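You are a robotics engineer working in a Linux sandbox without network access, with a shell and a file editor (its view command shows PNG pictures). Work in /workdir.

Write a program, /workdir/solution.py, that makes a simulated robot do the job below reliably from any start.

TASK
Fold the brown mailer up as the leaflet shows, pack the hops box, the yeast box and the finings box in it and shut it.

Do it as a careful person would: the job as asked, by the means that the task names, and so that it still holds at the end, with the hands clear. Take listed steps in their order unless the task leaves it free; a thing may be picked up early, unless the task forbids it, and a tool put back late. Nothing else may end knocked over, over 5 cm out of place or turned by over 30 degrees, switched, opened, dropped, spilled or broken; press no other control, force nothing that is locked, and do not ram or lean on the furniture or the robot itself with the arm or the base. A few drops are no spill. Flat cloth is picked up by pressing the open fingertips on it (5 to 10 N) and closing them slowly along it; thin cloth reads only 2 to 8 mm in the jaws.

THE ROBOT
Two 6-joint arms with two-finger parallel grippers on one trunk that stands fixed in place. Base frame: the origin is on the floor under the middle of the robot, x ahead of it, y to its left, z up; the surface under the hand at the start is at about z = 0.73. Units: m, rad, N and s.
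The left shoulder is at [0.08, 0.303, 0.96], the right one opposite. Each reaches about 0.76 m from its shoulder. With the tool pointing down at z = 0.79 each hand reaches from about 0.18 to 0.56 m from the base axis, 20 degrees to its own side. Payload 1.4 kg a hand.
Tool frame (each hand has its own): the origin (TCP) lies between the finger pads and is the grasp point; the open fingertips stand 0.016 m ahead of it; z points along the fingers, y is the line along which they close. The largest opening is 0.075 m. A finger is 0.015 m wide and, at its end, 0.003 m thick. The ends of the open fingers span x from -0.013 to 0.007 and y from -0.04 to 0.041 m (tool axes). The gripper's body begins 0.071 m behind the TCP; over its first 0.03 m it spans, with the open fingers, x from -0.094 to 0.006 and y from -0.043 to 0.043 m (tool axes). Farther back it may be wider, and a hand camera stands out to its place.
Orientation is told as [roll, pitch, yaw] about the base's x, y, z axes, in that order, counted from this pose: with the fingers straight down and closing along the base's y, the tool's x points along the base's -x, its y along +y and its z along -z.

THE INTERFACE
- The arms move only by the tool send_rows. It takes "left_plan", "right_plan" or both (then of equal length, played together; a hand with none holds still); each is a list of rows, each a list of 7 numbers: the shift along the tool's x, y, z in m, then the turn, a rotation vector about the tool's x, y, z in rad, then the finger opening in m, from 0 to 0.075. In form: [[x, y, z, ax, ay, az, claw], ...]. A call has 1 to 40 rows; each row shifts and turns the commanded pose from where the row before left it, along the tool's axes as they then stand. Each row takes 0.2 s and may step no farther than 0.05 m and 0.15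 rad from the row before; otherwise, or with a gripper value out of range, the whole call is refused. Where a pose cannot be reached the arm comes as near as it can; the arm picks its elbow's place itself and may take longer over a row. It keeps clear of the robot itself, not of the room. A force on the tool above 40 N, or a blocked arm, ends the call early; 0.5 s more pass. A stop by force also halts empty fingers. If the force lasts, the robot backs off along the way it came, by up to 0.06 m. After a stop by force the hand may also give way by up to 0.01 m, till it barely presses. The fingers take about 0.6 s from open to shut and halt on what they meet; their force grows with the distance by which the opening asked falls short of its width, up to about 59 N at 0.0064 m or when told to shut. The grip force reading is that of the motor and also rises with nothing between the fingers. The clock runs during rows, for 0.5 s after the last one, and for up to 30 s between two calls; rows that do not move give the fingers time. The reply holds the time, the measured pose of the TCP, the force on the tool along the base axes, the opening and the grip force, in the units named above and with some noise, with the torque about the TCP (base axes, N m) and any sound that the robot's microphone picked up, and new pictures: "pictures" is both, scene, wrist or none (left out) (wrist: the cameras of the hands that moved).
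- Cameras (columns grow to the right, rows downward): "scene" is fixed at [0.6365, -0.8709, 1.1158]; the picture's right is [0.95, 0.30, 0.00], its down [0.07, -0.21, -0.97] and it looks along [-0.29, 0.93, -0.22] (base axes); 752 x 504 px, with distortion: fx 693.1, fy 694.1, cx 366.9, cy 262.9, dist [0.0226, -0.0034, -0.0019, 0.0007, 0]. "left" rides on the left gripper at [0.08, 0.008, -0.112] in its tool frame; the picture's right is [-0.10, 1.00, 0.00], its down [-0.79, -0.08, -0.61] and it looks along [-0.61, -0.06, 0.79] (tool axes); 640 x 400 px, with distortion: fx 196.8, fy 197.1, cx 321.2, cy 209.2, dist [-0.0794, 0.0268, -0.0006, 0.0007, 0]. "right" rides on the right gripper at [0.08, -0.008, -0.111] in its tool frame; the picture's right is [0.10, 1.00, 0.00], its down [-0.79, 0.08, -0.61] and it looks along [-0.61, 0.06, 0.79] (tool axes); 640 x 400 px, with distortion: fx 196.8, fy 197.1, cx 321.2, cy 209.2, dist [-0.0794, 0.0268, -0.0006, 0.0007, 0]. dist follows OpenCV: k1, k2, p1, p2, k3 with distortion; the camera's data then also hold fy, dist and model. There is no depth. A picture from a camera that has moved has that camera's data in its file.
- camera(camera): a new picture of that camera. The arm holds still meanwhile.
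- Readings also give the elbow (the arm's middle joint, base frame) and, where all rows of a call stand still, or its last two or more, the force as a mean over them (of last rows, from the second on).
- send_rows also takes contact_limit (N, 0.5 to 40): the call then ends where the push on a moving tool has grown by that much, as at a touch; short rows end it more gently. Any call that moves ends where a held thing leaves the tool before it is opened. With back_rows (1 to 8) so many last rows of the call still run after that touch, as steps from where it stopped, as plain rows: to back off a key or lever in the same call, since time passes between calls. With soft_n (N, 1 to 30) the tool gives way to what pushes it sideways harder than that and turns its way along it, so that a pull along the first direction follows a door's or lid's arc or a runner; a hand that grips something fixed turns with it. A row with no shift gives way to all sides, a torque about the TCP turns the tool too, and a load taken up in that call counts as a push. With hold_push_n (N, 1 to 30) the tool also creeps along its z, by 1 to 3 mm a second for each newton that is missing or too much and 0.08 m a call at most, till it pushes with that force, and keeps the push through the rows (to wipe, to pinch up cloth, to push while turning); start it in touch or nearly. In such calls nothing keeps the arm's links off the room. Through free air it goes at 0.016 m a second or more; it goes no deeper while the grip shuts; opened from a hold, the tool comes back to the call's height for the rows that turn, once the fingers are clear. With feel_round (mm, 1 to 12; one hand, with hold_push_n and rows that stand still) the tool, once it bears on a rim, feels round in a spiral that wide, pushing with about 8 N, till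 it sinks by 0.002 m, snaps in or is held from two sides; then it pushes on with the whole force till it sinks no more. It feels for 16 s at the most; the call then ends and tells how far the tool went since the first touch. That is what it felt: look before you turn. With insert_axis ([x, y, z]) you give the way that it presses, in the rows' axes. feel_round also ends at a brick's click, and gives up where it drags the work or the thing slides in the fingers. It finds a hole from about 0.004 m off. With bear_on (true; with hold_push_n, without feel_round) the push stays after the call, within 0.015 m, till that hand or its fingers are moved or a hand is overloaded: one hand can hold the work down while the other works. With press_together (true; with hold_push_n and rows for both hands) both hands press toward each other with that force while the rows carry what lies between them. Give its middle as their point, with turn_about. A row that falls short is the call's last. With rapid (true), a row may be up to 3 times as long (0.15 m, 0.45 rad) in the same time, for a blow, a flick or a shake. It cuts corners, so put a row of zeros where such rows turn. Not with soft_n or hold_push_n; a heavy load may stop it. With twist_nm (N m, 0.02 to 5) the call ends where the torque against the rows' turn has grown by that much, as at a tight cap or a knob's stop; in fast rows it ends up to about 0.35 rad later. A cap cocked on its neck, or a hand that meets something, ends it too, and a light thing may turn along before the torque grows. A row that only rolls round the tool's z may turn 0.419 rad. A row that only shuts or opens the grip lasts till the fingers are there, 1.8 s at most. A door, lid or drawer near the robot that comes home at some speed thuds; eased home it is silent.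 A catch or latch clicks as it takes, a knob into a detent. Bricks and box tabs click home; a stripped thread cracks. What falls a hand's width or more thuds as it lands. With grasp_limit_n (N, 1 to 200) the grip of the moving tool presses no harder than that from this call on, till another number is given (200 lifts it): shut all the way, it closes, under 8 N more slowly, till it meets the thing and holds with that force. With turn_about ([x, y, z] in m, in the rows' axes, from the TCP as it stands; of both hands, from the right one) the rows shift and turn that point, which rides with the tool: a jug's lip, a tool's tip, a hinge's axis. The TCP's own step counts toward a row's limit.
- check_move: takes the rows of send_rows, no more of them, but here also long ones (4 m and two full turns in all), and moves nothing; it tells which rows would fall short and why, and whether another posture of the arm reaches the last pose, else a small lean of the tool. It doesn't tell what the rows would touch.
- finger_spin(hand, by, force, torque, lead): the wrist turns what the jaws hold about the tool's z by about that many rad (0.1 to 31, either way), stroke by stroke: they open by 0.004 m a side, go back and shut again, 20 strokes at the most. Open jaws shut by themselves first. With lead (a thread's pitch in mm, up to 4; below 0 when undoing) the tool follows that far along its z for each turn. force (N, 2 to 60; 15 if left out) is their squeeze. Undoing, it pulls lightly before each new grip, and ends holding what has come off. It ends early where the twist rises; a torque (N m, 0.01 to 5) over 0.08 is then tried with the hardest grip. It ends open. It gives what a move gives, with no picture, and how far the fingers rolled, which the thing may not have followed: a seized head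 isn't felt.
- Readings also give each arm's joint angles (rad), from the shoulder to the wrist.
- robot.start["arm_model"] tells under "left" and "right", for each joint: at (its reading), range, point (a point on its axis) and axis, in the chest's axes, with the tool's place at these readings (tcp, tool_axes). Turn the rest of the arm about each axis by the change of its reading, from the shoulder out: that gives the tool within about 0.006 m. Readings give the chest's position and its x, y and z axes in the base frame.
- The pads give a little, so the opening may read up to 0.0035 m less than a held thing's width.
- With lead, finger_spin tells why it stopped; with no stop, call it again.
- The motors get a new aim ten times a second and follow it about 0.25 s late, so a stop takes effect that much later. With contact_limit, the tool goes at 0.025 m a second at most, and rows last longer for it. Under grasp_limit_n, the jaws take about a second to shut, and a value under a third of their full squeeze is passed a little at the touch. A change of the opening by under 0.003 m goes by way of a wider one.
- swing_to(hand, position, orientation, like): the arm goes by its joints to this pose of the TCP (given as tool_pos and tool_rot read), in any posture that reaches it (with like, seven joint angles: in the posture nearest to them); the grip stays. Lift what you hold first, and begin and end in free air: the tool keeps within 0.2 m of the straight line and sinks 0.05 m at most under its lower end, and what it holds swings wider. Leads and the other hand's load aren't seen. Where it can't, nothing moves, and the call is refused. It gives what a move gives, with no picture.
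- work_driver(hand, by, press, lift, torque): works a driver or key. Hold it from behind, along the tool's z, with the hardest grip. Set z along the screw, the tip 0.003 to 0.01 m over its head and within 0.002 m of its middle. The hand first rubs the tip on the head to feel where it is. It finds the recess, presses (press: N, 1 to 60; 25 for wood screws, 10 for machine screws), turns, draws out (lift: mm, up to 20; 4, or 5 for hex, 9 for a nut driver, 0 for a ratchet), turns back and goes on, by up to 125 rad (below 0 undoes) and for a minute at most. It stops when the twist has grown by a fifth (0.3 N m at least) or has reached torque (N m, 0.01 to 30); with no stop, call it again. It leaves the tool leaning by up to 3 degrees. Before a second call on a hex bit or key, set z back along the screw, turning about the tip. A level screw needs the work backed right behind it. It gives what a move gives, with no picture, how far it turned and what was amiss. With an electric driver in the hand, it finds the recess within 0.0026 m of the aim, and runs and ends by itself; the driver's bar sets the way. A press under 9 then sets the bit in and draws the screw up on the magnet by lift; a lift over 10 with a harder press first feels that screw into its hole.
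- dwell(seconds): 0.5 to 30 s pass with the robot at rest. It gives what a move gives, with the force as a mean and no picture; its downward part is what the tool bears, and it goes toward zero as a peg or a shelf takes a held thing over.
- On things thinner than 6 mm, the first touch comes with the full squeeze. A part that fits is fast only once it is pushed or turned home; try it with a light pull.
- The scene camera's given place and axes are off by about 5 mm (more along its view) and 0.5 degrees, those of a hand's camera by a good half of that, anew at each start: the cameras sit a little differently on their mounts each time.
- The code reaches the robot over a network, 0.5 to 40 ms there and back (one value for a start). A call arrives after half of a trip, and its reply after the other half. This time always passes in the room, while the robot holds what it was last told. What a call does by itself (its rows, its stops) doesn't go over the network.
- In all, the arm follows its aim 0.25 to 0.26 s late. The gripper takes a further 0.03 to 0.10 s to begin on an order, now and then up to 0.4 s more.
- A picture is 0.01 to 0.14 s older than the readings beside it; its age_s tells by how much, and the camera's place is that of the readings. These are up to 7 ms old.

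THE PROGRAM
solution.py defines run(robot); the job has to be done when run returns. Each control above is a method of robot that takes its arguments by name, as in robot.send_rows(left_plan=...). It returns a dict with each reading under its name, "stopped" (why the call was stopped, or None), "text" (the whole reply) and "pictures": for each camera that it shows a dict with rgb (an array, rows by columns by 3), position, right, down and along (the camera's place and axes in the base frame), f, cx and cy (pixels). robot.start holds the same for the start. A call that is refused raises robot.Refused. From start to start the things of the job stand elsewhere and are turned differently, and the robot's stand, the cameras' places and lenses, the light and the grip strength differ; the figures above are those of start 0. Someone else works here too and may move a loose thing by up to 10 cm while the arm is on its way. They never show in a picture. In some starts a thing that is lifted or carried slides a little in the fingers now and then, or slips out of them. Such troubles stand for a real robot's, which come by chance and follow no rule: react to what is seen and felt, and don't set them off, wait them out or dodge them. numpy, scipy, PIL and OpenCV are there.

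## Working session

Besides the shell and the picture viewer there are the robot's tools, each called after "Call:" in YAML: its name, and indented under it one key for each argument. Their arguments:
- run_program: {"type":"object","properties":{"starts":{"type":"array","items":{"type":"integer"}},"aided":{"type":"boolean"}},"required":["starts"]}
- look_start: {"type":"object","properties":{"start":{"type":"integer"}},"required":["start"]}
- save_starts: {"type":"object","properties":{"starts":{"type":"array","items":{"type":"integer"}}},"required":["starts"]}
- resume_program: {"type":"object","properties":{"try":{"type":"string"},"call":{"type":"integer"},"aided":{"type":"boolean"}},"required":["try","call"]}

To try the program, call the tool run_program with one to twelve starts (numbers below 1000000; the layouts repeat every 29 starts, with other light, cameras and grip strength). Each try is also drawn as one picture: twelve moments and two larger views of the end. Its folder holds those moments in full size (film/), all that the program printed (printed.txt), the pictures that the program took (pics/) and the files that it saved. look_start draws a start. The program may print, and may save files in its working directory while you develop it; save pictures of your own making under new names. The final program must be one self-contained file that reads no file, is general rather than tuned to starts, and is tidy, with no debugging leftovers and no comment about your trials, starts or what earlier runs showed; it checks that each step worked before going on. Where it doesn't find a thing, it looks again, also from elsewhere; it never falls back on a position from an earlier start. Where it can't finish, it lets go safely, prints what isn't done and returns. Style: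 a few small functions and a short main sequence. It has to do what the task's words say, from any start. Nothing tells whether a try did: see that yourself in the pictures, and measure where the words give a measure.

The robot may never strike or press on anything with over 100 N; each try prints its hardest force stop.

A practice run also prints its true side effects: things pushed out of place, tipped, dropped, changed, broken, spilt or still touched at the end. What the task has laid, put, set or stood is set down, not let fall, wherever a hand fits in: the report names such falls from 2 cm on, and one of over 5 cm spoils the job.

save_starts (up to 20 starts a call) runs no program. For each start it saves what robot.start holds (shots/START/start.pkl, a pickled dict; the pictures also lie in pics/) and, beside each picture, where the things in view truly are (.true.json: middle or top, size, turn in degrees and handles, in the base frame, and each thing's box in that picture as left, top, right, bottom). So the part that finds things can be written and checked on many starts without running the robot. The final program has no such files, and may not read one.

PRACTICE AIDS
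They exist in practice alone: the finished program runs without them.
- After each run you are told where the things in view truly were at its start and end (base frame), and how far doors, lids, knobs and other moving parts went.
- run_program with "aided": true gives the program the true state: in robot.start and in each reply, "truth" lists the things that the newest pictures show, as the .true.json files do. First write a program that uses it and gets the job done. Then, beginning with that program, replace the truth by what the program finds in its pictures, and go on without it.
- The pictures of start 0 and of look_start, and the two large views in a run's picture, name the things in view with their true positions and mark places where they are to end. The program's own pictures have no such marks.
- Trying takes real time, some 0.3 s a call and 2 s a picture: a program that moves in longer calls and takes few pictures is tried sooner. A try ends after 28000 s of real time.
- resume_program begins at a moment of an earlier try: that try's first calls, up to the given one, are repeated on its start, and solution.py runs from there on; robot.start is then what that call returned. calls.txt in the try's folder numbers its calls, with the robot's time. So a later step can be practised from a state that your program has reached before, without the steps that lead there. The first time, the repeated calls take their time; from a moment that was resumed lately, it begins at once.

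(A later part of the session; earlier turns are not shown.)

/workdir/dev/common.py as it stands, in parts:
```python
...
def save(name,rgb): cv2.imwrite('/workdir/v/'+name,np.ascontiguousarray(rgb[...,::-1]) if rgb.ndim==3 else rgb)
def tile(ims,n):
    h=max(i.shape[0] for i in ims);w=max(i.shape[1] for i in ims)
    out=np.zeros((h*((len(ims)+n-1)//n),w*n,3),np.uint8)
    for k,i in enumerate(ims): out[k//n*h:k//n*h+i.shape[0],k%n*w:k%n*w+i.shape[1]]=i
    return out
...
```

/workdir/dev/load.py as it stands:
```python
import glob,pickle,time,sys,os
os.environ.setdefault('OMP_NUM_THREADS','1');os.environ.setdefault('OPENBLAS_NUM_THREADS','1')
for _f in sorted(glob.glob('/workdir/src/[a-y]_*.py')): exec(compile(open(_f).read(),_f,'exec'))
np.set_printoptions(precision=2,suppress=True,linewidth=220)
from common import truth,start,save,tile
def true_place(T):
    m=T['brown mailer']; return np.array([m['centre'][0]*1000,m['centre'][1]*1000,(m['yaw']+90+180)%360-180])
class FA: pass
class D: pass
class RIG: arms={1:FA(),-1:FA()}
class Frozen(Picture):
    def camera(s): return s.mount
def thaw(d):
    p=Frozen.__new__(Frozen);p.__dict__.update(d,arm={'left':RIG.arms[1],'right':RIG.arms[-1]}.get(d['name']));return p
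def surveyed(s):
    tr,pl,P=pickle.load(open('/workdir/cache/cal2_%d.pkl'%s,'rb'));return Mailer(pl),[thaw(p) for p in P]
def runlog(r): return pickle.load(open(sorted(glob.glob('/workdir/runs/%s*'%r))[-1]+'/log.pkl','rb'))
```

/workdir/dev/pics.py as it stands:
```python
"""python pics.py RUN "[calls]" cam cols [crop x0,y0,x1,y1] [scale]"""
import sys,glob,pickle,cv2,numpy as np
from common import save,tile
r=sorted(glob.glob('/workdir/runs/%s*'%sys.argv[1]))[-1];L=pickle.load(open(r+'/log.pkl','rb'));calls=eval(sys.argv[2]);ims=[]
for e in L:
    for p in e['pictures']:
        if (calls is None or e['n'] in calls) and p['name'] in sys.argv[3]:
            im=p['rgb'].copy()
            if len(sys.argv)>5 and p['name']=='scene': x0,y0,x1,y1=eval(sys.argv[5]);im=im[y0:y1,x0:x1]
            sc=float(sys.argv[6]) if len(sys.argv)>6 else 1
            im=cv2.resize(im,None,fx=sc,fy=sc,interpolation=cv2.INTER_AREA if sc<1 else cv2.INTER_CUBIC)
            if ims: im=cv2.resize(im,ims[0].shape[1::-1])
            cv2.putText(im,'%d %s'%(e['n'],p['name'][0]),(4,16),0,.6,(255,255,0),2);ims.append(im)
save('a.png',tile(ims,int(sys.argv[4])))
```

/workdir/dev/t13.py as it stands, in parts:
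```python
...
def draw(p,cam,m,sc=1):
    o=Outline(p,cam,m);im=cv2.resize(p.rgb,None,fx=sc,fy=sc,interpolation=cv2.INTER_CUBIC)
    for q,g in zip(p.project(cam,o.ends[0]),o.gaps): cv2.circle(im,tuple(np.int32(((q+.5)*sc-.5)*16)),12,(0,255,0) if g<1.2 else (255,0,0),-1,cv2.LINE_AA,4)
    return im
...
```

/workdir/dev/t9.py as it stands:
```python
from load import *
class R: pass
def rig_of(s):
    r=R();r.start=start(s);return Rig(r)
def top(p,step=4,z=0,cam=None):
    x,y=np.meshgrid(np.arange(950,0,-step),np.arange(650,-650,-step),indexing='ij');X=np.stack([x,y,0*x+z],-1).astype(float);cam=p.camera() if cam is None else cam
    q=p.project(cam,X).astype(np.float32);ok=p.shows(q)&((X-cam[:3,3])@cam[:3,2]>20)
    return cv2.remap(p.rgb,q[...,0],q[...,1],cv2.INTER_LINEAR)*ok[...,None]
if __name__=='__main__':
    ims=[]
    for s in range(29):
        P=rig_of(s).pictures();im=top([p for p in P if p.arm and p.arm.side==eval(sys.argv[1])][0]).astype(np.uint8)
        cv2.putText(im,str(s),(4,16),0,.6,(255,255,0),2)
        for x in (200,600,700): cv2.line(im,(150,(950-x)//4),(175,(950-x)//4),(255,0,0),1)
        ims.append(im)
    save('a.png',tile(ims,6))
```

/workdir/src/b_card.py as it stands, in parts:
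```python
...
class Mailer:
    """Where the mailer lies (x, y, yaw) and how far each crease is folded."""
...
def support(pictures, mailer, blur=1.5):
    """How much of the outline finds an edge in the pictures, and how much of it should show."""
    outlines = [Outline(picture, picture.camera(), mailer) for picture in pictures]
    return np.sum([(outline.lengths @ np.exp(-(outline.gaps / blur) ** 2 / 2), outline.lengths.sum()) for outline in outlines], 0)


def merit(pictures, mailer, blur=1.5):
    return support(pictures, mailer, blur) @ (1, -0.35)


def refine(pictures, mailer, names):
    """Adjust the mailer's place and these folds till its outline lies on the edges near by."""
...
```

Call:
run_program:
  starts: [6,14,17,21]
  aided: true

```text
start 6: the program ran to its end; ended at 253 s after 85 calls; force stops 0; side effects: none; picture: runs/050_start6/film.png
truly, at the start (base frame, m): brown mailer middle [0.391, -0.047, 0.731], turned -92.0 degrees; hops box middle [0.602, 0.195, 0.738], turned -26.0 degrees; brown mailer inside top [0.395, -0.047, 0.733], turned -92.0 degrees; yeast box middle [0.543, -0.317, 0.738], turned -75.0 degrees; finings box middle [0.689, -0.358, 0.738], turned -34.0 degrees; brown mailer right inner wall middle [0.383, -0.255, 0.731], turned to 0.0 degrees (shut 90.0, open 0.0); brown mailer right wall top middle [0.385, -0.218, 0.731], turned to 0.0 degrees (shut 90.0, open 0.0); brown mailer right front ear middle [0.292, -0.166, 0.731], turned to -0.0 degrees (shut 90.0, open 0.0); brown mailer right outer wall middle [0.386, -0.18, 0.731], turned to 0.0 degrees (shut 90.0, open 0.0); brown mailer left front ear middle [0.301, 0.079, 0.731], turned to -0.0 degrees (shut 90.0, open 0.0); brown mailer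 right back ear middle [0.481, -0.173, 0.731], turned to 0.0 degrees (shut 90.0, open 0.0); brown mailer front wall middle [0.295, -0.043, 0.731], turned to 0.0 degrees (shut 90.0, open 0.0); brown mailer left outer wall middle [0.396, 0.086, 0.731], turned to 0.0 degrees (shut 90.0, open 0.0); brown mailer left wall top middle [0.398, 0.124, 0.731], turned to 0.0 degrees (shut 90.0, open 0.0); brown mailer left inner wall middle [0.399, 0.161, 0.731], turned to 0.0 degrees (shut 90.0, open 0.0); brown mailer back wall middle [0.487, -0.051, 0.731], turned to -0.0 degrees (shut 90.0, open 0.0)
truly, at the end (base frame, m): brown mailer middle [0.402, 0.001, 0.732], turned -87.0 degrees; hops box middle [0.577, 0.272, 0.738], turned 0.0 degrees; brown mailer inside top [0.406, 0.002, 0.733], turned -87.0 degrees; yeast box middle [0.545, -0.317, 0.738], turned -2.0 degrees; finings box middle [0.689, -0.358, 0.738], turned -34.0 degrees; brown mailer left inner wall middle [0.392, 0.209, 0.732], turned to 0.0 degrees (shut 90.0, open 0.0); brown mailer right front ear middle [0.314, -0.126, 0.732], turned to 0.7 degrees (shut 90.0, open 0.0); brown mailer left wall top middle [0.394, 0.172, 0.732], turned to 0.3 degrees (shut 90.0, open 0.0); brown mailer left front ear middle [0.302, 0.119, 0.732], turned to 0.3 degrees (shut 90.0, open 0.0); brown mailer right inner wall middle [0.413, -0.207, 0.732], turned to 0.2 degrees (shut 90.0, open 0.0); brown mailer right wall top middle [0.411, -0.169, 0.732], turned to 0.3 degrees (shut 90.0, open 0.0); brown mailer left outer wall middle [0.396, 0.134, 0.732], turned to 0.0 degrees (shut 90.0, open 0.0); brown mailer right outer wall middle [0.409, -0.132, 0.731], turned to -0.0 degrees (shut 90.0, open 0.0); brown mailer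 left lid wing middle [0.526, 0.121, 0.842], turned to -2.1 degrees (shut 90.0, open 0.0); brown mailer left back ear middle [0.474, 0.128, 0.76], turned to -1.4 degrees (shut 90.0, open 0.0); brown mailer right lid wing middle [0.536, -0.105, 0.842], turned to -0.0 degrees (shut 90.0, open 0.0)
truly, parts that move: brown mailer right inner wall turns from 90 (shut) to 0 (open) degrees: 0 at the start, 0 to 0.4 on the way, 0.2 at the end; brown mailer right wall top turns from 90 (shut) to 0 (open) degrees: 0 at the start, -0.4 to 0.4 on the way, 0.3 at the end; brown mailer right front ear turns from 90 (shut) to 0 (open) degrees: -0 at the start, -0 to 0.8 on the way, 0.7 at the end; brown mailer right outer wall turns from 90 (shut) to 0 (open) degrees: 0 at the start, 0 to 0.6 on the way, -0 at the end; brown mailer left front ear turns from 90 (shut) to 0 (open) degrees: -0 at the start, -0 to 0.3 on the way, 0.3 at the end; brown mailer right back ear turns from 90 (shut) to 0 (open) degrees: 0 at the start, -1.3 to 0.1 on the way, -1.2 at the end; brown mailer front wall turns from 90 (shut) to 0 (open) degrees: 0 at the start, 0 to 0.1 on the way, 0.1 at the end; brown mailer left outer wall turns from 90 (shut) to 0 (open) degrees: 0 at the start, 0 to 0 on the way, 0 at the end
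Stopped because the blank does not slide into reach. Not done: folding the mailer, packing the hops box, packing the finings box, packing the yeast box, shutting it.

start 14: the program ran to its end; ended at 139 s after 50 calls; force stops 0; side effects: none; picture: runs/050_start14/film.png
truly, at the start (base frame, m): brown mailer middle [0.316, -0.143, 0.731], turned -107.0 degrees; hops box middle [0.542, 0.056, 0.738], turned 16.0 degrees; brown mailer inside top [0.32, -0.144, 0.733], turned -107.0 degrees; yeast box middle [0.487, -0.42, 0.738], turned 142.0 degrees; finings box middle [0.612, -0.379, 0.738], turned -79.0 degrees; brown mailer left front ear middle [0.262, 0.002, 0.731], turned to -0.0 degrees (shut 90.0, open 0.0); brown mailer left outer wall middle [0.356, -0.016, 0.731], turned to 0.0 degrees (shut 90.0, open 0.0); brown mailer front wall middle [0.225, -0.114, 0.731], turned to 0.0 degrees (shut 90.0, open 0.0); brown mailer left wall top middle [0.367, 0.02, 0.731], turned to 0.0 degrees (shut 90.0, open 0.0); brown mailer left inner wall middle [0.378, 0.056, 0.731], turned to 0.0 degrees (shut 90.0, open 0.0); brown mailer right outer wall middle [0.277, -0.27, 0.731], turned to 0.0 degrees (shut 90.0, open 0.0); brown mailer right wall top middle [0.266, -0.306, 0.731], turned to 0.0 degrees (shut 90.0, open 0.0); brown mailer left back ear middle [0.443, -0.054, 0.731], turned to 0.0 degrees (shut 90.0, open 0.0); brown mailer right inner wall middle [0.255, -0.342, 0.731], turned to 0.0 degrees (shut 90.0, open 0.0); brown mailer right back ear middle [0.371, -0.288, 0.731], turned to 0.0 degrees (shut 90.0, open 0.0); brown mailer right front ear middle [0.19, -0.232, 0.731], turned to -0.0 degrees (shut 90.0, open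 0.0)
truly, at the end (base frame, m): brown mailer middle [0.332, -0.029, 0.732], turned -93.0 degrees; hops box middle [0.663, 0.204, 0.738], turned -10.0 degrees; brown mailer inside top [0.336, -0.029, 0.733], turned -93.0 degrees; yeast box middle [0.487, -0.42, 0.738], turned 142.0 degrees; finings box middle [0.612, -0.379, 0.738], turned -79.0 degrees; brown mailer right inner wall middle [0.321, -0.237, 0.732], turned to -0.0 degrees (shut 90.0, open 0.0); brown mailer right wall top middle [0.323, -0.2, 0.732], turned to 0.1 degrees (shut 90.0, open 0.0); brown mailer left inner wall middle [0.344, 0.179, 0.732], turned to 0.3 degrees (shut 90.0, open 0.0); brown mailer left wall top middle [0.342, 0.142, 0.732], turned to 0.4 degrees (shut 90.0, open 0.0); brown mailer left front ear middle [0.244, 0.098, 0.732], turned to 0.1 degrees (shut 90.0, open 0.0); brown mailer right outer wall middle [0.325, -0.162, 0.732], turned to -0.0 degrees (shut 90.0, open 0.0); brown mailer left outer wall middle [0.34, 0.104, 0.732], turned to -0.0 degrees (shut 90.0, open 0.0); brown mailer right front ear middle [0.231, -0.146, 0.732], turned to 0.1 degrees (shut 90.0, open 0.0); brown mailer right back ear middle [0.42, -0.156, 0.732], turned to 0.1 degrees (shut 90.0, open 0.0); brown mailer left back ear middle [0.433, 0.088, 0.732], turned to 0.1 degrees (shut 90.0, open 0.0); brown mailer front wall middle [0.237, -0.024, 0.732], turned to 0.1 degrees (shut 90.0, open 0.0)
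truly, parts that move: brown mailer left front ear turns from 90 (shut) to 0 (open) degrees: -0 at the start, -0 to 0.1 on the way, 0.1 at the end; brown mailer left outer wall turns from 90 (shut) to 0 (open) degrees: 0 at the start, 0 to 0 on the way, -0 at the end; brown mailer front wall turns from 90 (shut) to 0 (open) degrees: 0 at the start, 0 to 0.1 on the way, 0.1 at the end; brown mailer left wall top turns from 90 (shut) to 0 (open) degrees: 0 at the start, -0.3 to 0.4 on the way, 0.4 at the end; brown mailer left inner wall turns from 90 (shut) to 0 (open) degrees: 0 at the start, 0 to 0.3 on the way, 0.3 at the end; brown mailer right outer wall turns from 90 (shut) to 0 (open) degrees: 0 at the start, 0 to 0 on the way, -0 at the end; brown mailer right wall top turns from 90 (shut) to 0 (open) degrees: 0 at the start, 0 to 0.1 on the way, 0.1 at the end; brown mailer left back ear turns from 90 (shut) to 0 (open) degrees: 0 at the start, 0 to 0.1 on the way, 0.1 at the end
Stopped because the blank does not slide into reach. Not done: folding the mailer, packing the hops box, packing the finings box, packing the yeast box, shutting it.

start 17: the program ran to its end; ended at 304 s after 88 calls; force stops 0; side effects: none; picture: runs/050_start17/film.png
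truly, at the start (base frame, m): brown mailer middle [0.393, -0.004, 0.731], turned -126.0 degrees; hops box middle [0.641, 0.252, 0.738], turned 26.0 degrees; brown mailer inside top [0.396, -0.007, 0.733], turned -126.0 degrees; yeast box middle [0.52, -0.299, 0.738], turned -11.0 degrees; finings box middle [0.686, -0.301, 0.738], turned -73.0 degrees; brown mailer front wall middle [0.315, 0.052, 0.731], turned to 0.0 degrees (shut 90.0, open 0.0); brown mailer right inner wall middle [0.271, -0.173, 0.731], turned to 0.0 degrees (shut 90.0, open 0.0); brown mailer right back ear middle [0.398, -0.159, 0.731], turned to 0.0 degrees (shut 90.0, open 0.0); brown mailer right wall top middle [0.293, -0.143, 0.731], turned to 0.0 degrees (shut 90.0, open 0.0); brown mailer right outer wall middle [0.315, -0.112, 0.731], turned to 0.0 degrees (shut 90.0, open 0.0); brown mailer left front ear middle [0.388, 0.15, 0.731], turned to -0.0 degrees (shut 90.0, open 0.0); brown mailer right lid wing middle [0.482, -0.208, 0.731], turned to 0.0 degrees (shut 90.0, open 0.0); brown mailer left outer wall middle [0.471, 0.104, 0.731], turned to 0.0 degrees (shut 90.0, open 0.0); brown mailer right front ear middle [0.244, -0.048, 0.731], turned to -0.0 degrees (shut 90.0, open 0.0); brown mailer left wall top middle [0.493, 0.134, 0.731], turned to 0.0 degrees (shut 90.0, open 0.0); brown mailer back wall middle [0.471, -0.061, 0.731], turned to -0.0 degrees (shut 90.0, open 0.0)
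truly, at the end (base frame, m): brown mailer middle [0.319, 0.012, 0.731], turned -89.0 degrees; hops box middle [0.641, 0.252, 0.738], turned 26.0 degrees; brown mailer inside top [0.323, 0.013, 0.733], turned -89.0 degrees; yeast box middle [0.52, -0.299, 0.738], turned -11.0 degrees; finings box middle [0.668, -0.305, 0.738], turned -8.0 degrees; brown mailer left lid wing middle [0.42, 0.127, 0.854], turned to -1.8 degrees (shut 90.0, open 0.0); brown mailer left inner wall middle [0.315, 0.221, 0.732], turned to -0.0 degrees (shut 90.0, open 0.0); brown mailer right lid wing middle [0.424, -0.098, 0.854], turned to 0.0 degrees (shut 90.0, open 0.0); brown mailer left wall top middle [0.315, 0.183, 0.732], turned to 0.4 degrees (shut 90.0, open 0.0); brown mailer right inner wall middle [0.324, -0.196, 0.732], turned to 0.5 degrees (shut 90.0, open 0.0); brown mailer left front ear middle [0.222, 0.133, 0.733], turned to 1.3 degrees (shut 90.0, open 0.0); brown mailer right wall top middle [0.323, -0.158, 0.732], turned to -0.5 degrees (shut 90.0, open 0.0); brown mailer right front ear middle [0.227, -0.112, 0.732], turned to 0.8 degrees (shut 90.0, open 0.0); brown mailer left outer wall middle [0.316, 0.145, 0.732], turned to 0.0 degrees (shut 90.0, open 0.0); brown mailer right outer wall middle [0.322, -0.121, 0.732], turned to 0.0 degrees (shut 90.0, open 0.0); brown mailer left back ear middle [0.389, 0.137, 0.763], turned to -1.4 degrees (shut 90.0, open 0.0)
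truly, parts that move: brown mailer front wall turns from 90 (shut) to 0 (open) degrees: 0 at the start, 0 to 0.8 on the way, 0.7 at the end; brown mailer right inner wall turns from 90 (shut) to 0 (open) degrees: 0 at the start, 0 to 1.8 on the way, 0.5 at the end; brown mailer right back ear turns from 90 (shut) to 0 (open) degrees: 0 at the start, -1.6 to 0.1 on the way, -1.2 at the end; brown mailer right wall top turns from 90 (shut) to 0 (open) degrees: 0 at the start, -0.8 to 1.2 on the way, -0.5 at the end; brown mailer right outer wall turns from 90 (shut) to 0 (open) degrees: 0 at the start, -4.1 to 0.9 on the way, 0 at the end; brown mailer left front ear turns from 90 (shut) to 0 (open) degrees: -0 at the start, -0 to 1.3 on the way, 1.3 at the end; brown mailer right lid wing turns from 90 (shut) to 0 (open) degrees: 0 at the start, -0.1 to 0 on the way, 0 at the end; brown mailer left outer wall turns from 90 (shut) to 0 (open) degrees: 0 at the start, 0 to 1.2 on the way, 0 at the end
Stopped because the back wall does not stand. Not done: folding the mailer, packing the hops box, packing the finings box, packing the yeast box, shutting it.

start 21: the program ran to its end; ended at 158 s after 57 calls; force stops 0; side effects: none; picture: runs/050_start21/film.png
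truly, at the start (base frame, m): brown mailer middle [0.257, 0.035, 0.731], turned -86.0 degrees; hops box middle [0.352, 0.336, 0.738], turned 18.0 degrees; brown mailer inside top [0.26, 0.036, 0.733], turned -86.0 degrees; yeast box middle [0.49, -0.248, 0.738], turned 159.0 degrees; finings box middle [0.546, -0.092, 0.738], turned 88.0 degrees; brown mailer right outer wall middle [0.267, -0.097, 0.731], turned to 0.0 degrees (shut 90.0, open 0.0); brown mailer left outer wall middle [0.246, 0.168, 0.731], turned to 0.0 degrees (shut 90.0, open 0.0); brown mailer left wall top middle [0.244, 0.206, 0.731], turned to 0.0 degrees (shut 90.0, open 0.0); brown mailer right wall top middle [0.269, -0.135, 0.731], turned to 0.0 degrees (shut 90.0, open 0.0); brown mailer left back ear middle [0.342, 0.165, 0.731], turned to 0.0 degrees (shut 90.0, open 0.0); brown mailer left inner wall middle [0.241, 0.243, 0.731], turned to 0.0 degrees (shut 90.0, open 0.0); brown mailer right back ear middle [0.36, -0.08, 0.731], turned to 0.0 degrees (shut 90.0, open 0.0); brown mailer right inner wall middle [0.272, -0.172, 0.731], turned to 0.0 degrees (shut 90.0, open 0.0); brown mailer right front ear middle [0.171, -0.094, 0.731], turned to -0.0 degrees (shut 90.0, open 0.0); brown mailer left front ear middle [0.153, 0.151, 0.731], turned to -0.0 degrees (shut 90.0, open 0.0); brown mailer back wall middle [0.352, 0.043, 0.731], turned to -0.0 degrees (shut 90.0, open 0.0)
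truly, at the end (base frame, m): brown mailer middle [0.261, 0.018, 0.731], turned -83.0 degrees; hops box middle [0.352, 0.336, 0.738], turned 18.0 degrees; brown mailer inside top [0.264, 0.018, 0.733], turned -83.0 degrees; yeast box middle [0.535, -0.221, 0.738], turned -170.0 degrees; finings box middle [0.639, -0.218, 0.738], turned 8.0 degrees; brown mailer left inner wall middle [0.235, 0.224, 0.731], turned to 0.0 degrees (shut 90.0, open 0.0); brown mailer right inner wall middle [0.286, -0.189, 0.732], turned to -0.0 degrees (shut 90.0, open 0.0); brown mailer left wall top middle [0.239, 0.187, 0.731], turned to 0.0 degrees (shut 90.0, open 0.0); brown mailer right wall top middle [0.282, -0.152, 0.732], turned to 0.1 degrees (shut 90.0, open 0.0); brown mailer left outer wall middle [0.244, 0.15, 0.731], turned to -0.0 degrees (shut 90.0, open 0.0); brown mailer right outer wall middle [0.277, -0.114, 0.731], turned to -0.0 degrees (shut 90.0, open 0.0); brown mailer left back ear middle [0.339, 0.151, 0.732], turned to 0.0 degrees (shut 90.0, open 0.0); brown mailer right front ear middle [0.182, -0.116, 0.732], turned to 0.1 degrees (shut 90.0, open 0.0); brown mailer right back ear middle [0.37, -0.092, 0.732], turned to 0.0 degrees (shut 90.0, open 0.0); brown mailer left front ear middle [0.151, 0.128, 0.732], turned to 0.0 degrees (shut 90.0, open 0.0); brown mailer left lid wing middle [0.436, 0.153, 0.732], turned to 0.0 degrees (shut 90.0, open 0.0)
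truly, parts that move: brown mailer right outer wall turns from 90 (shut) to 0 (open) degrees: 0 at the start, 0 to 0 on the way, -0 at the end; brown mailer left outer wall turns from 90 (shut) to 0 (open) degrees: 0 at the start, 0 to 0 on the way, -0 at the end; brown mailer left wall top turns from 90 (shut) to 0 (open) degrees: 0 at the start, 0 to 0 on the way, 0 at the end; brown mailer right wall top turns from 90 (shut) to 0 (open) degrees: 0 at the start, 0 to 0.1 on the way, 0.1 at the end; brown mailer left back ear turns from 90 (shut) to 0 (open) degrees: 0 at the start, 0 to 0 on the way, 0 at the end; brown mailer left inner wall turns from 90 (shut) to 0 (open) degrees: 0 at the start, 0 to 0 on the way, 0 at the end; brown mailer right back ear turns from 90 (shut) to 0 (open) degrees: 0 at the start, 0 to 0 on the way, 0 at the end; brown mailer right inner wall turns from 90 (shut) to 0 (open) degrees: 0 at the start, 0 to 0 on the way, -0 at the end
Stopped because the blank does not slide into reach. Not done: folding the mailer, packing the hops box, packing the finings box, packing the yeast box, shutting it.
```

```bash
cd /workdir; for s in 6 14 17 21; do echo == $s; cut -c1-170 runs/050_start$s/notes.txt; done
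```

```text
== 6
16 survey 28 0.58
16 lane 325 0
16 park yeast [ 538 -320  104] [ 540 -320   -2] 0.0
17 yeast [ 538 -318  104] err [1 1 0] [ 538 -320    5  -76    0  -25   68]
21 yeast [ 460 -338  103] err [ 1  1 -1] [ 538 -318    5  -76    0  -25   68]
23 yeast [ 460 -338  104] err [ 1  0 -1] [ 460 -338    5  -77    0  -25   68]
27   set r e[-2 -1  0] w43 F3 m [0 0 0] 
29 park hops [601 194 153] [575 270  -3] 25.0155029296875
30 hops [600 196 151] err [-1  4 -3] [601 194   5 -27   0 -25  72]
34   set l e[-1  1  2] w47 F3 m [0 0 0] 
37 look t124 0.89 [388 -47  -3] err [0 0 0] 
41 look t133 0.84 [331   0  -2] err [-1  1  1] 
45   lifted l e[-4 -2 -3] w60 F12 r e[-7 -3 -3] w0 F28 m [ 1 -1 -1] lw=36
47 look t149 0.80 [331   0  -2] err [0 0 0] lw 11
51   pinched l e[4 0 1] w2 F6 r e[-4 -3  0] w66 F18 m [0 1 0] BA=50 LI=12 lw=15
55   over l e[-8 -3  6] w2 F12 r e[-4  0  0] w66 F17 m [-8  1  1] LI=-29 lw=-16
59 look t193 0.71 [333   0  -3] err [ 0 -1  0] BA 74 LI 1
63 look t205 0.74 [379   6   1] err [0 0 1] BA 56 LI 0
67 look t214 0.75 [392   2   5] err [ 1 -1  1] BA 59 LI -1
71 look t223 0.73 [392   1   5] err [ 1 -1  1] BA 59 LI -1
75 look t231 0.75 [392   1   5] err [ 0 -1  1] BA 59 LI -1
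79 look t241 0.73 [394   1   4] err [ 0 -1  0] BA 59 LI -1
83 look t250 0.74 [400   1   3] err [0 0 0] BA 60 LI -1
== 14
16 survey 26 0.55
16 lane 325 -30
16 park hops [531  51  15] [655 200 -10] 8.344843352456223
17 hops [531  55  16] err [0 5 0] [531  51   5  15   0 -30  72]
21   set l e[-1 -1  0] w47 F11 m [0 0 0] 
24 look t79 0.88 [ 303 -146  -18] err [0 1 0] 
28 look t90 0.88 [321 -49  -6] err [-1  1  0] 
32 look t101 0.87 [317 -36  -5] err [-2  1  0] 
36 look t110 0.88 [317 -35  -5] err [-2  1  0] 
40 look t118 0.88 [317 -34  -5] err [-1  1  0] 
44 look t127 0.90 [318 -34  -5] err [-1  0  0] 
48 look t136 0.89 [319 -32  -4] err [-1  1  0] 
== 17
16 survey 28 0.54
16 lane 325 0
16 park finings [ 700 -304  108] [ 660 -305    0] 0.020832971656091104
17 finings None err None [ 700 -304    5  -48    0  -50   75]
21 finings None err None [ 700 -303    7  -49    5  -45   75]
25 finings None err None [ 700 -303    5  -47    0  -50   75]
29 finings [ 690 -298  108] err [-9  3  1] [ 699 -303    7  -50    5  -50   75]
33   set r e[0 1 3] w39 F8 m [0 0 0] 
36 look t125 0.86 [405  -5 -36] err [-1  0  0] 
40 look t137 0.81 [337   4  -6] err [ 0  0 -1] 
44 look t147 0.79 [330   2  -4] err [-1  0 -1] 
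48   lifted l e[-4 -1 -2] w60 F12 r e[-8 -2 -5] w0 F30 m [2 0 1] lw=36
50 look t163 0.78 [331   2  -4] err [0 0 0] lw 11
54   pinched l e[ 2  1 -1] w2 F6 r e[-4 -4 -1] w65 F28 m [0 0 0] BA=51 LI=11 lw=16
58   over l e[-6 -2  3] w2 F11 r e[-5 -2 -1] w65 F29 m [-7 -1  1] LI=-28 lw=-16
62 look t207 0.57 [328   3  -3] err [-1  1  1] BA 128 LI -1
66   pinched l e[ 1 -3  2] w2 F8 r e[-4 -1 -1] w65 F26 m [10  2 -1] BA=62 lw=15
70   over l e[-2  0 -1] w2 F8 r e[-4  2 -1] w65 F23 m [1 4 2] LI=-26 lw=-17
74 look t252 0.61 [330   7  -1] err [0 0 0] BA 129 LI -0
78   pinched l e[ 0 -3  2] w2 F6 r e[-5  0 -1] w65 F23 m [6 2 0] BA=61 lw=15
82   over l e[-3 -2  1] w2 F9 r e[-4  1 -1] w65 F25 m [1 4 2] tilt 1 LI=-24 lw=-18 ro=-4
86 look t298 0.56 [332  12   0] err [ 1  1 -1] BA 130 LI -1
== 21
16 survey 26 0.56
16 lane 285 0
16 park yeast [ 486 -249  -20] [ 530 -225    9] 0.0
17 yeast [ 486 -251  152] err [-1 -3 -7] [ 486 -249    5  -20    0  -25   68]
21   set r e[-3 -1 -1] w44 F3 m [0 0 0] 
23 park finings [543 -93  87] [ 640 -220    8] 0.0
24 finings [541 -93  88] err [-2 -2  0] [543 -93   5  87   0 -25  62]
28   set r e[-4 -1  3] w37 F9 m [0 0 0] 
31 look t99 0.69 [253  33   4] err [-1 -2  0] 
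32   # left hand out of reach, row 9 (row 9: the arm would meet the robot's body; short by 0.004 m and 0.0 rad)
33   # left hand out of reach, row 1 (row 1: the arm would meet the robot's body; short by 0.003 m and 0.017 rad)
35 look t108 0.71 [252  33   4] err [-2 -3  0] 
37   # left hand out of reach, row 2 (row 2: the arm would meet the robot's body; short by 0.003 m and 0.0 rad)
39 look t117 0.71 [255  15   7] err [-3 -3  0] 
40   # left hand out of reach, row 9 (row 9: the arm would meet the robot's body; short by 0.011 m and 0.0 rad)
41   # left hand out of reach, row 1 (row 1: the arm would meet the robot's body; short by 0.005 m and 0.0 rad)
43 look t126 0.69 [256  16   7] err [-3 -3  0] 
44   # left hand out of reach, row 9 (row 9: the arm would meet the robot's body; short by 0.013 m and 0.0 rad)
45   # left hand out of reach, row 1 (row 1: the arm would meet the robot's body; short by 0.004 m and 0.0 rad)
47 look t136 0.70 [255  15   7] err [-3 -3  0] 
48   # left hand out of reach, row 9 (row 9: the arm would meet the robot's body; short by 0.012 m and 0.0 rad)
49   # left hand out of reach, row 1 (row 1: the arm would meet the robot's body; short by 0.004 m and 0.0 rad)
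51 look t145 0.69 [255  16   7] err [-3 -3  0] 
52   # left hand out of reach, row 9 (row 9: the arm would meet the robot's body; short by 0.013 m and 0.0 rad)
53   # left hand out of reach, row 1 (row 1: the arm would meet the robot's body; short by 0.004 m and 0.0 rad)
55 look t155 0.71 [256  15   7] err [-3 -3  0] 
```

```bash
cd /workdir/dev; cat t13.py t17.py; python pics.py 050_start17 "[62]" left,right 2; cp ../v/a.png ../v/b.png; python pics.py 050_start6 "[59,63]" left,right 2; python -c "
from common import *
import cv2,numpy as np
cv2.imwrite('../v/a.png',np.vstack([cv2.imread('../v/b.png'),cv2.imread('../v/a.png')]))"
```

```text
from t9 import *
def draw(p,cam,m,sc=1):
    o=Outline(p,cam,m);im=cv2.resize(p.rgb,None,fx=sc,fy=sc,interpolation=cv2.INTER_CUBIC)
    for q,g in zip(p.project(cam,o.ends[0]),o.gaps): cv2.circle(im,tuple(np.int32(((q+.5)*sc-.5)*16)),12,(0,255,0) if g<1.2 else (255,0,0),-1,cv2.LINE_AA,4)
    return im
if __name__=='__main__':
  for s in range(29):
    T=truth(s);rig=rig_of(s);out=[]
    for p in rig.pictures():
        t=time.time();m=Mailer((340,0,0));search([p],m,210,54,15);cam,_,n=place_camera(p,m);n0=place_camera(p,Mailer(true_place(T)))[2]
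        out.append('%s %14s %3d/%3d'%(p.arm.name[0] if p.arm else 's',(m.place-true_place(T)).astype(int),n,n0))
    print(s,' | '.join(out),'%.1fs'%(time.time()-t))
from load import *
from t13 import draw
def short(k): return k[:2].upper() if isinstance(k,str) else SIDE_NAME[k[1]][0]+''.join(w[0] for w in k[0].split())
rng=np.random.default_rng(0);ims=[]
for r,cs in (('039',(29,37,57,81)),('043',(103,125)),('044',(149,155)),('048',(-1,))):
    L=runlog(r)
    for e in L:
        if e['n'] in cs or -1 in cs and e is L[-1]:
            P=[thaw(p) for p in e['pictures'] if p['name']!='scene'];t=Mailer(e['place'],e['folds']);m=Mailer(t.place+rng.normal(size=3)*(12,12,4),t.folds)
            R={k:(v-30,v+30) for k,v in t.folds.items() if (abs(v)>3 or k in('lid','tuck')) and (k[0] not in('outer','top','inner') and ('ear' not in k[0] or t.folds['outer',k[1]]<45))}
            for k in R: m.folds[k]+=rng.normal()*5
            t0=time.time();m=track(P,m,R);s=support(P,m)
            print(e['n'],'%.1fs'%(time.time()-t0),'%.2f of %d'%(s[0]/s[1],s[1]),(m.place-t.place).round(1),*['%s%+.0f'%(short(k),m.folds[k]-t.folds[k]) for k in R])
            ims+=[draw(p,p.camera(),m,2)[100:560,400:880][::-1,::-1] for p in P[:1]]
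save('a.png',tile(ims,3))
```

View /workdir/v/a.png

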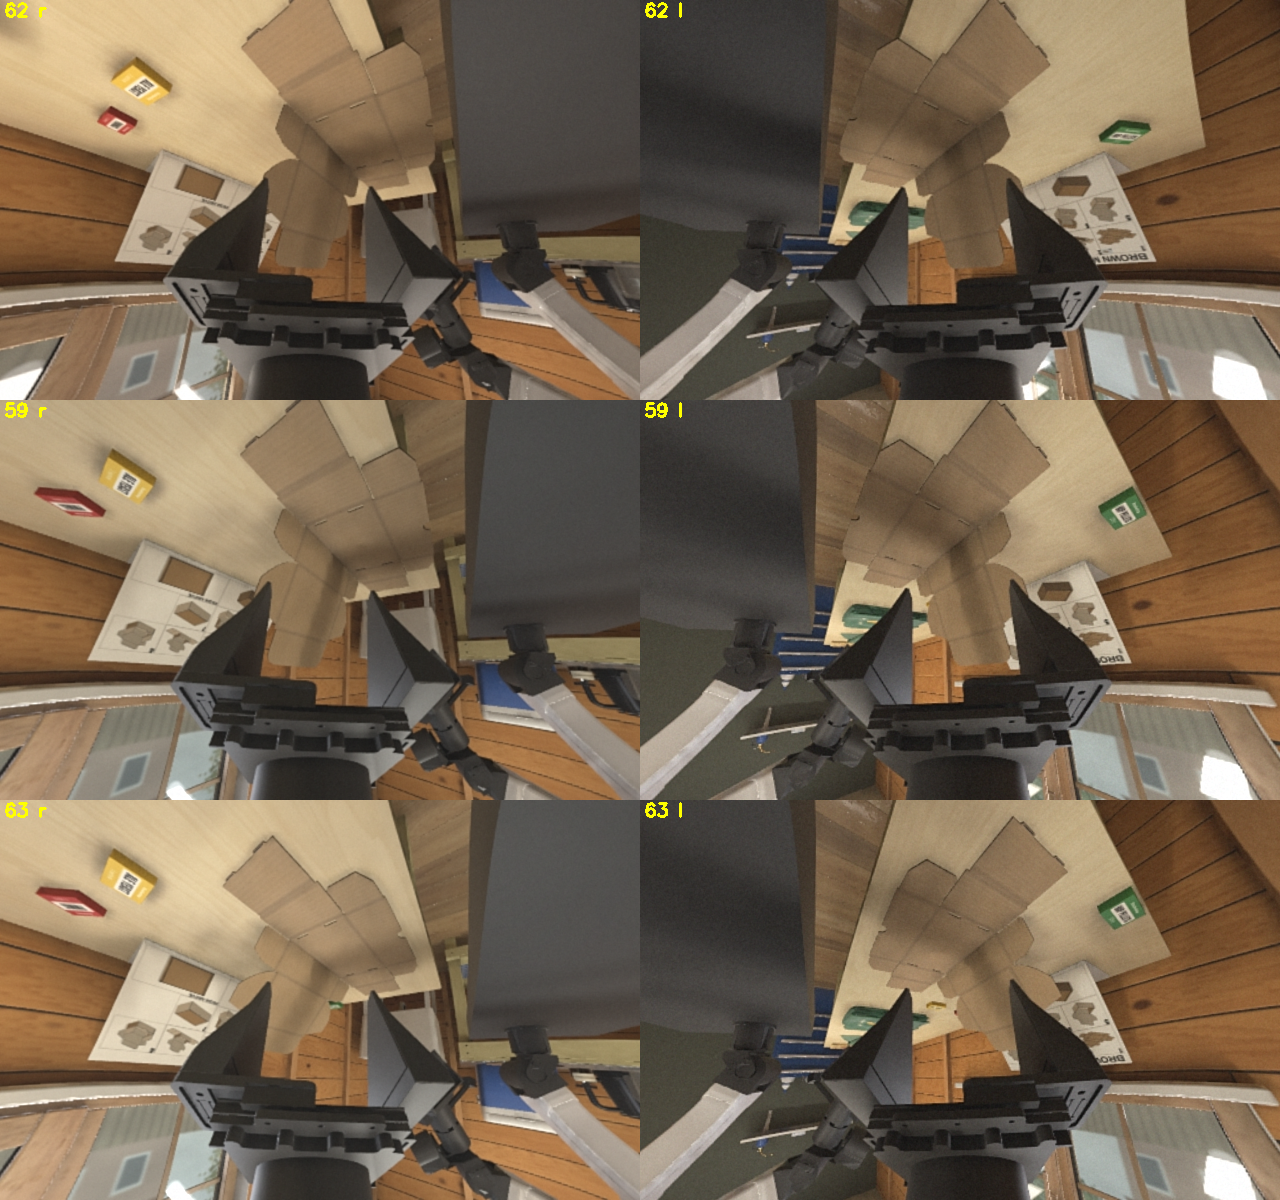

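```bash
cd /workdir/dev; cat > t18.py <<'E'
from load import *
from t13 import draw
L=runlog('050_start17');e=[e for e in L if e['n']==62][0];P=[thaw(p) for p in e['pictures']];m=Mailer(*e['m'])
for b in range(60,135,3):
    m.folds['back']=b;best=max(((merit(P,Mailer(m.place,m.folds|{'lid':l})),l) for l in range(-30,11,3)));m.folds['lid']=best[1];print(b,'%.0f'%best[0],best[1],support(P,m).round(),end=' | ')
m.folds.update(back=76,lid=0);m=refine(P,m,['back','lid']);print(m.folds['back'],m.folds['lid'],support(P,m))
save('a.png',tile([draw(p,p.camera(),m,2)[0:600,400:950] for p in P],2))
E
python t18.py
```

```text
60 38 -30 [208. 485.] | 63 42 -6 [218. 502.] | 66 56 9 [231. 501.] | 69 87 9 [262. 500.] | 72 138 9 [313. 500.] | 75 146 3 [321. 500.] | 78 143 0 [317. 500.] | 81 122 -6 [296. 500.] | 84 103 -9 [277. 498.] | 87 76 -15 [250. 498.] | 90 71 -18 [245. 497.] | 93 56 -21 [230. 497.] | 96 55 -27 [229. 497.] | 99 47 -30 [220. 497.] | 102 39 -18 [211. 493.] | 105 41 -24 [217. 502.] | 108 35 -27 [211. 504.] | 111 28 -30 [212. 527.] | 114 25 -24 [213. 538.] | 117 19 -24 [215. 558.] | 120 15 -27 [211. 559.] | 123 68 9 [315. 704.] | 126 147 3 [409. 747.] | 129 167 -3 [457. 829.] | 132 129 -6 [434. 871.] | 75.75483770055934 3.030397281779207 [347.0391 500.5426]
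```

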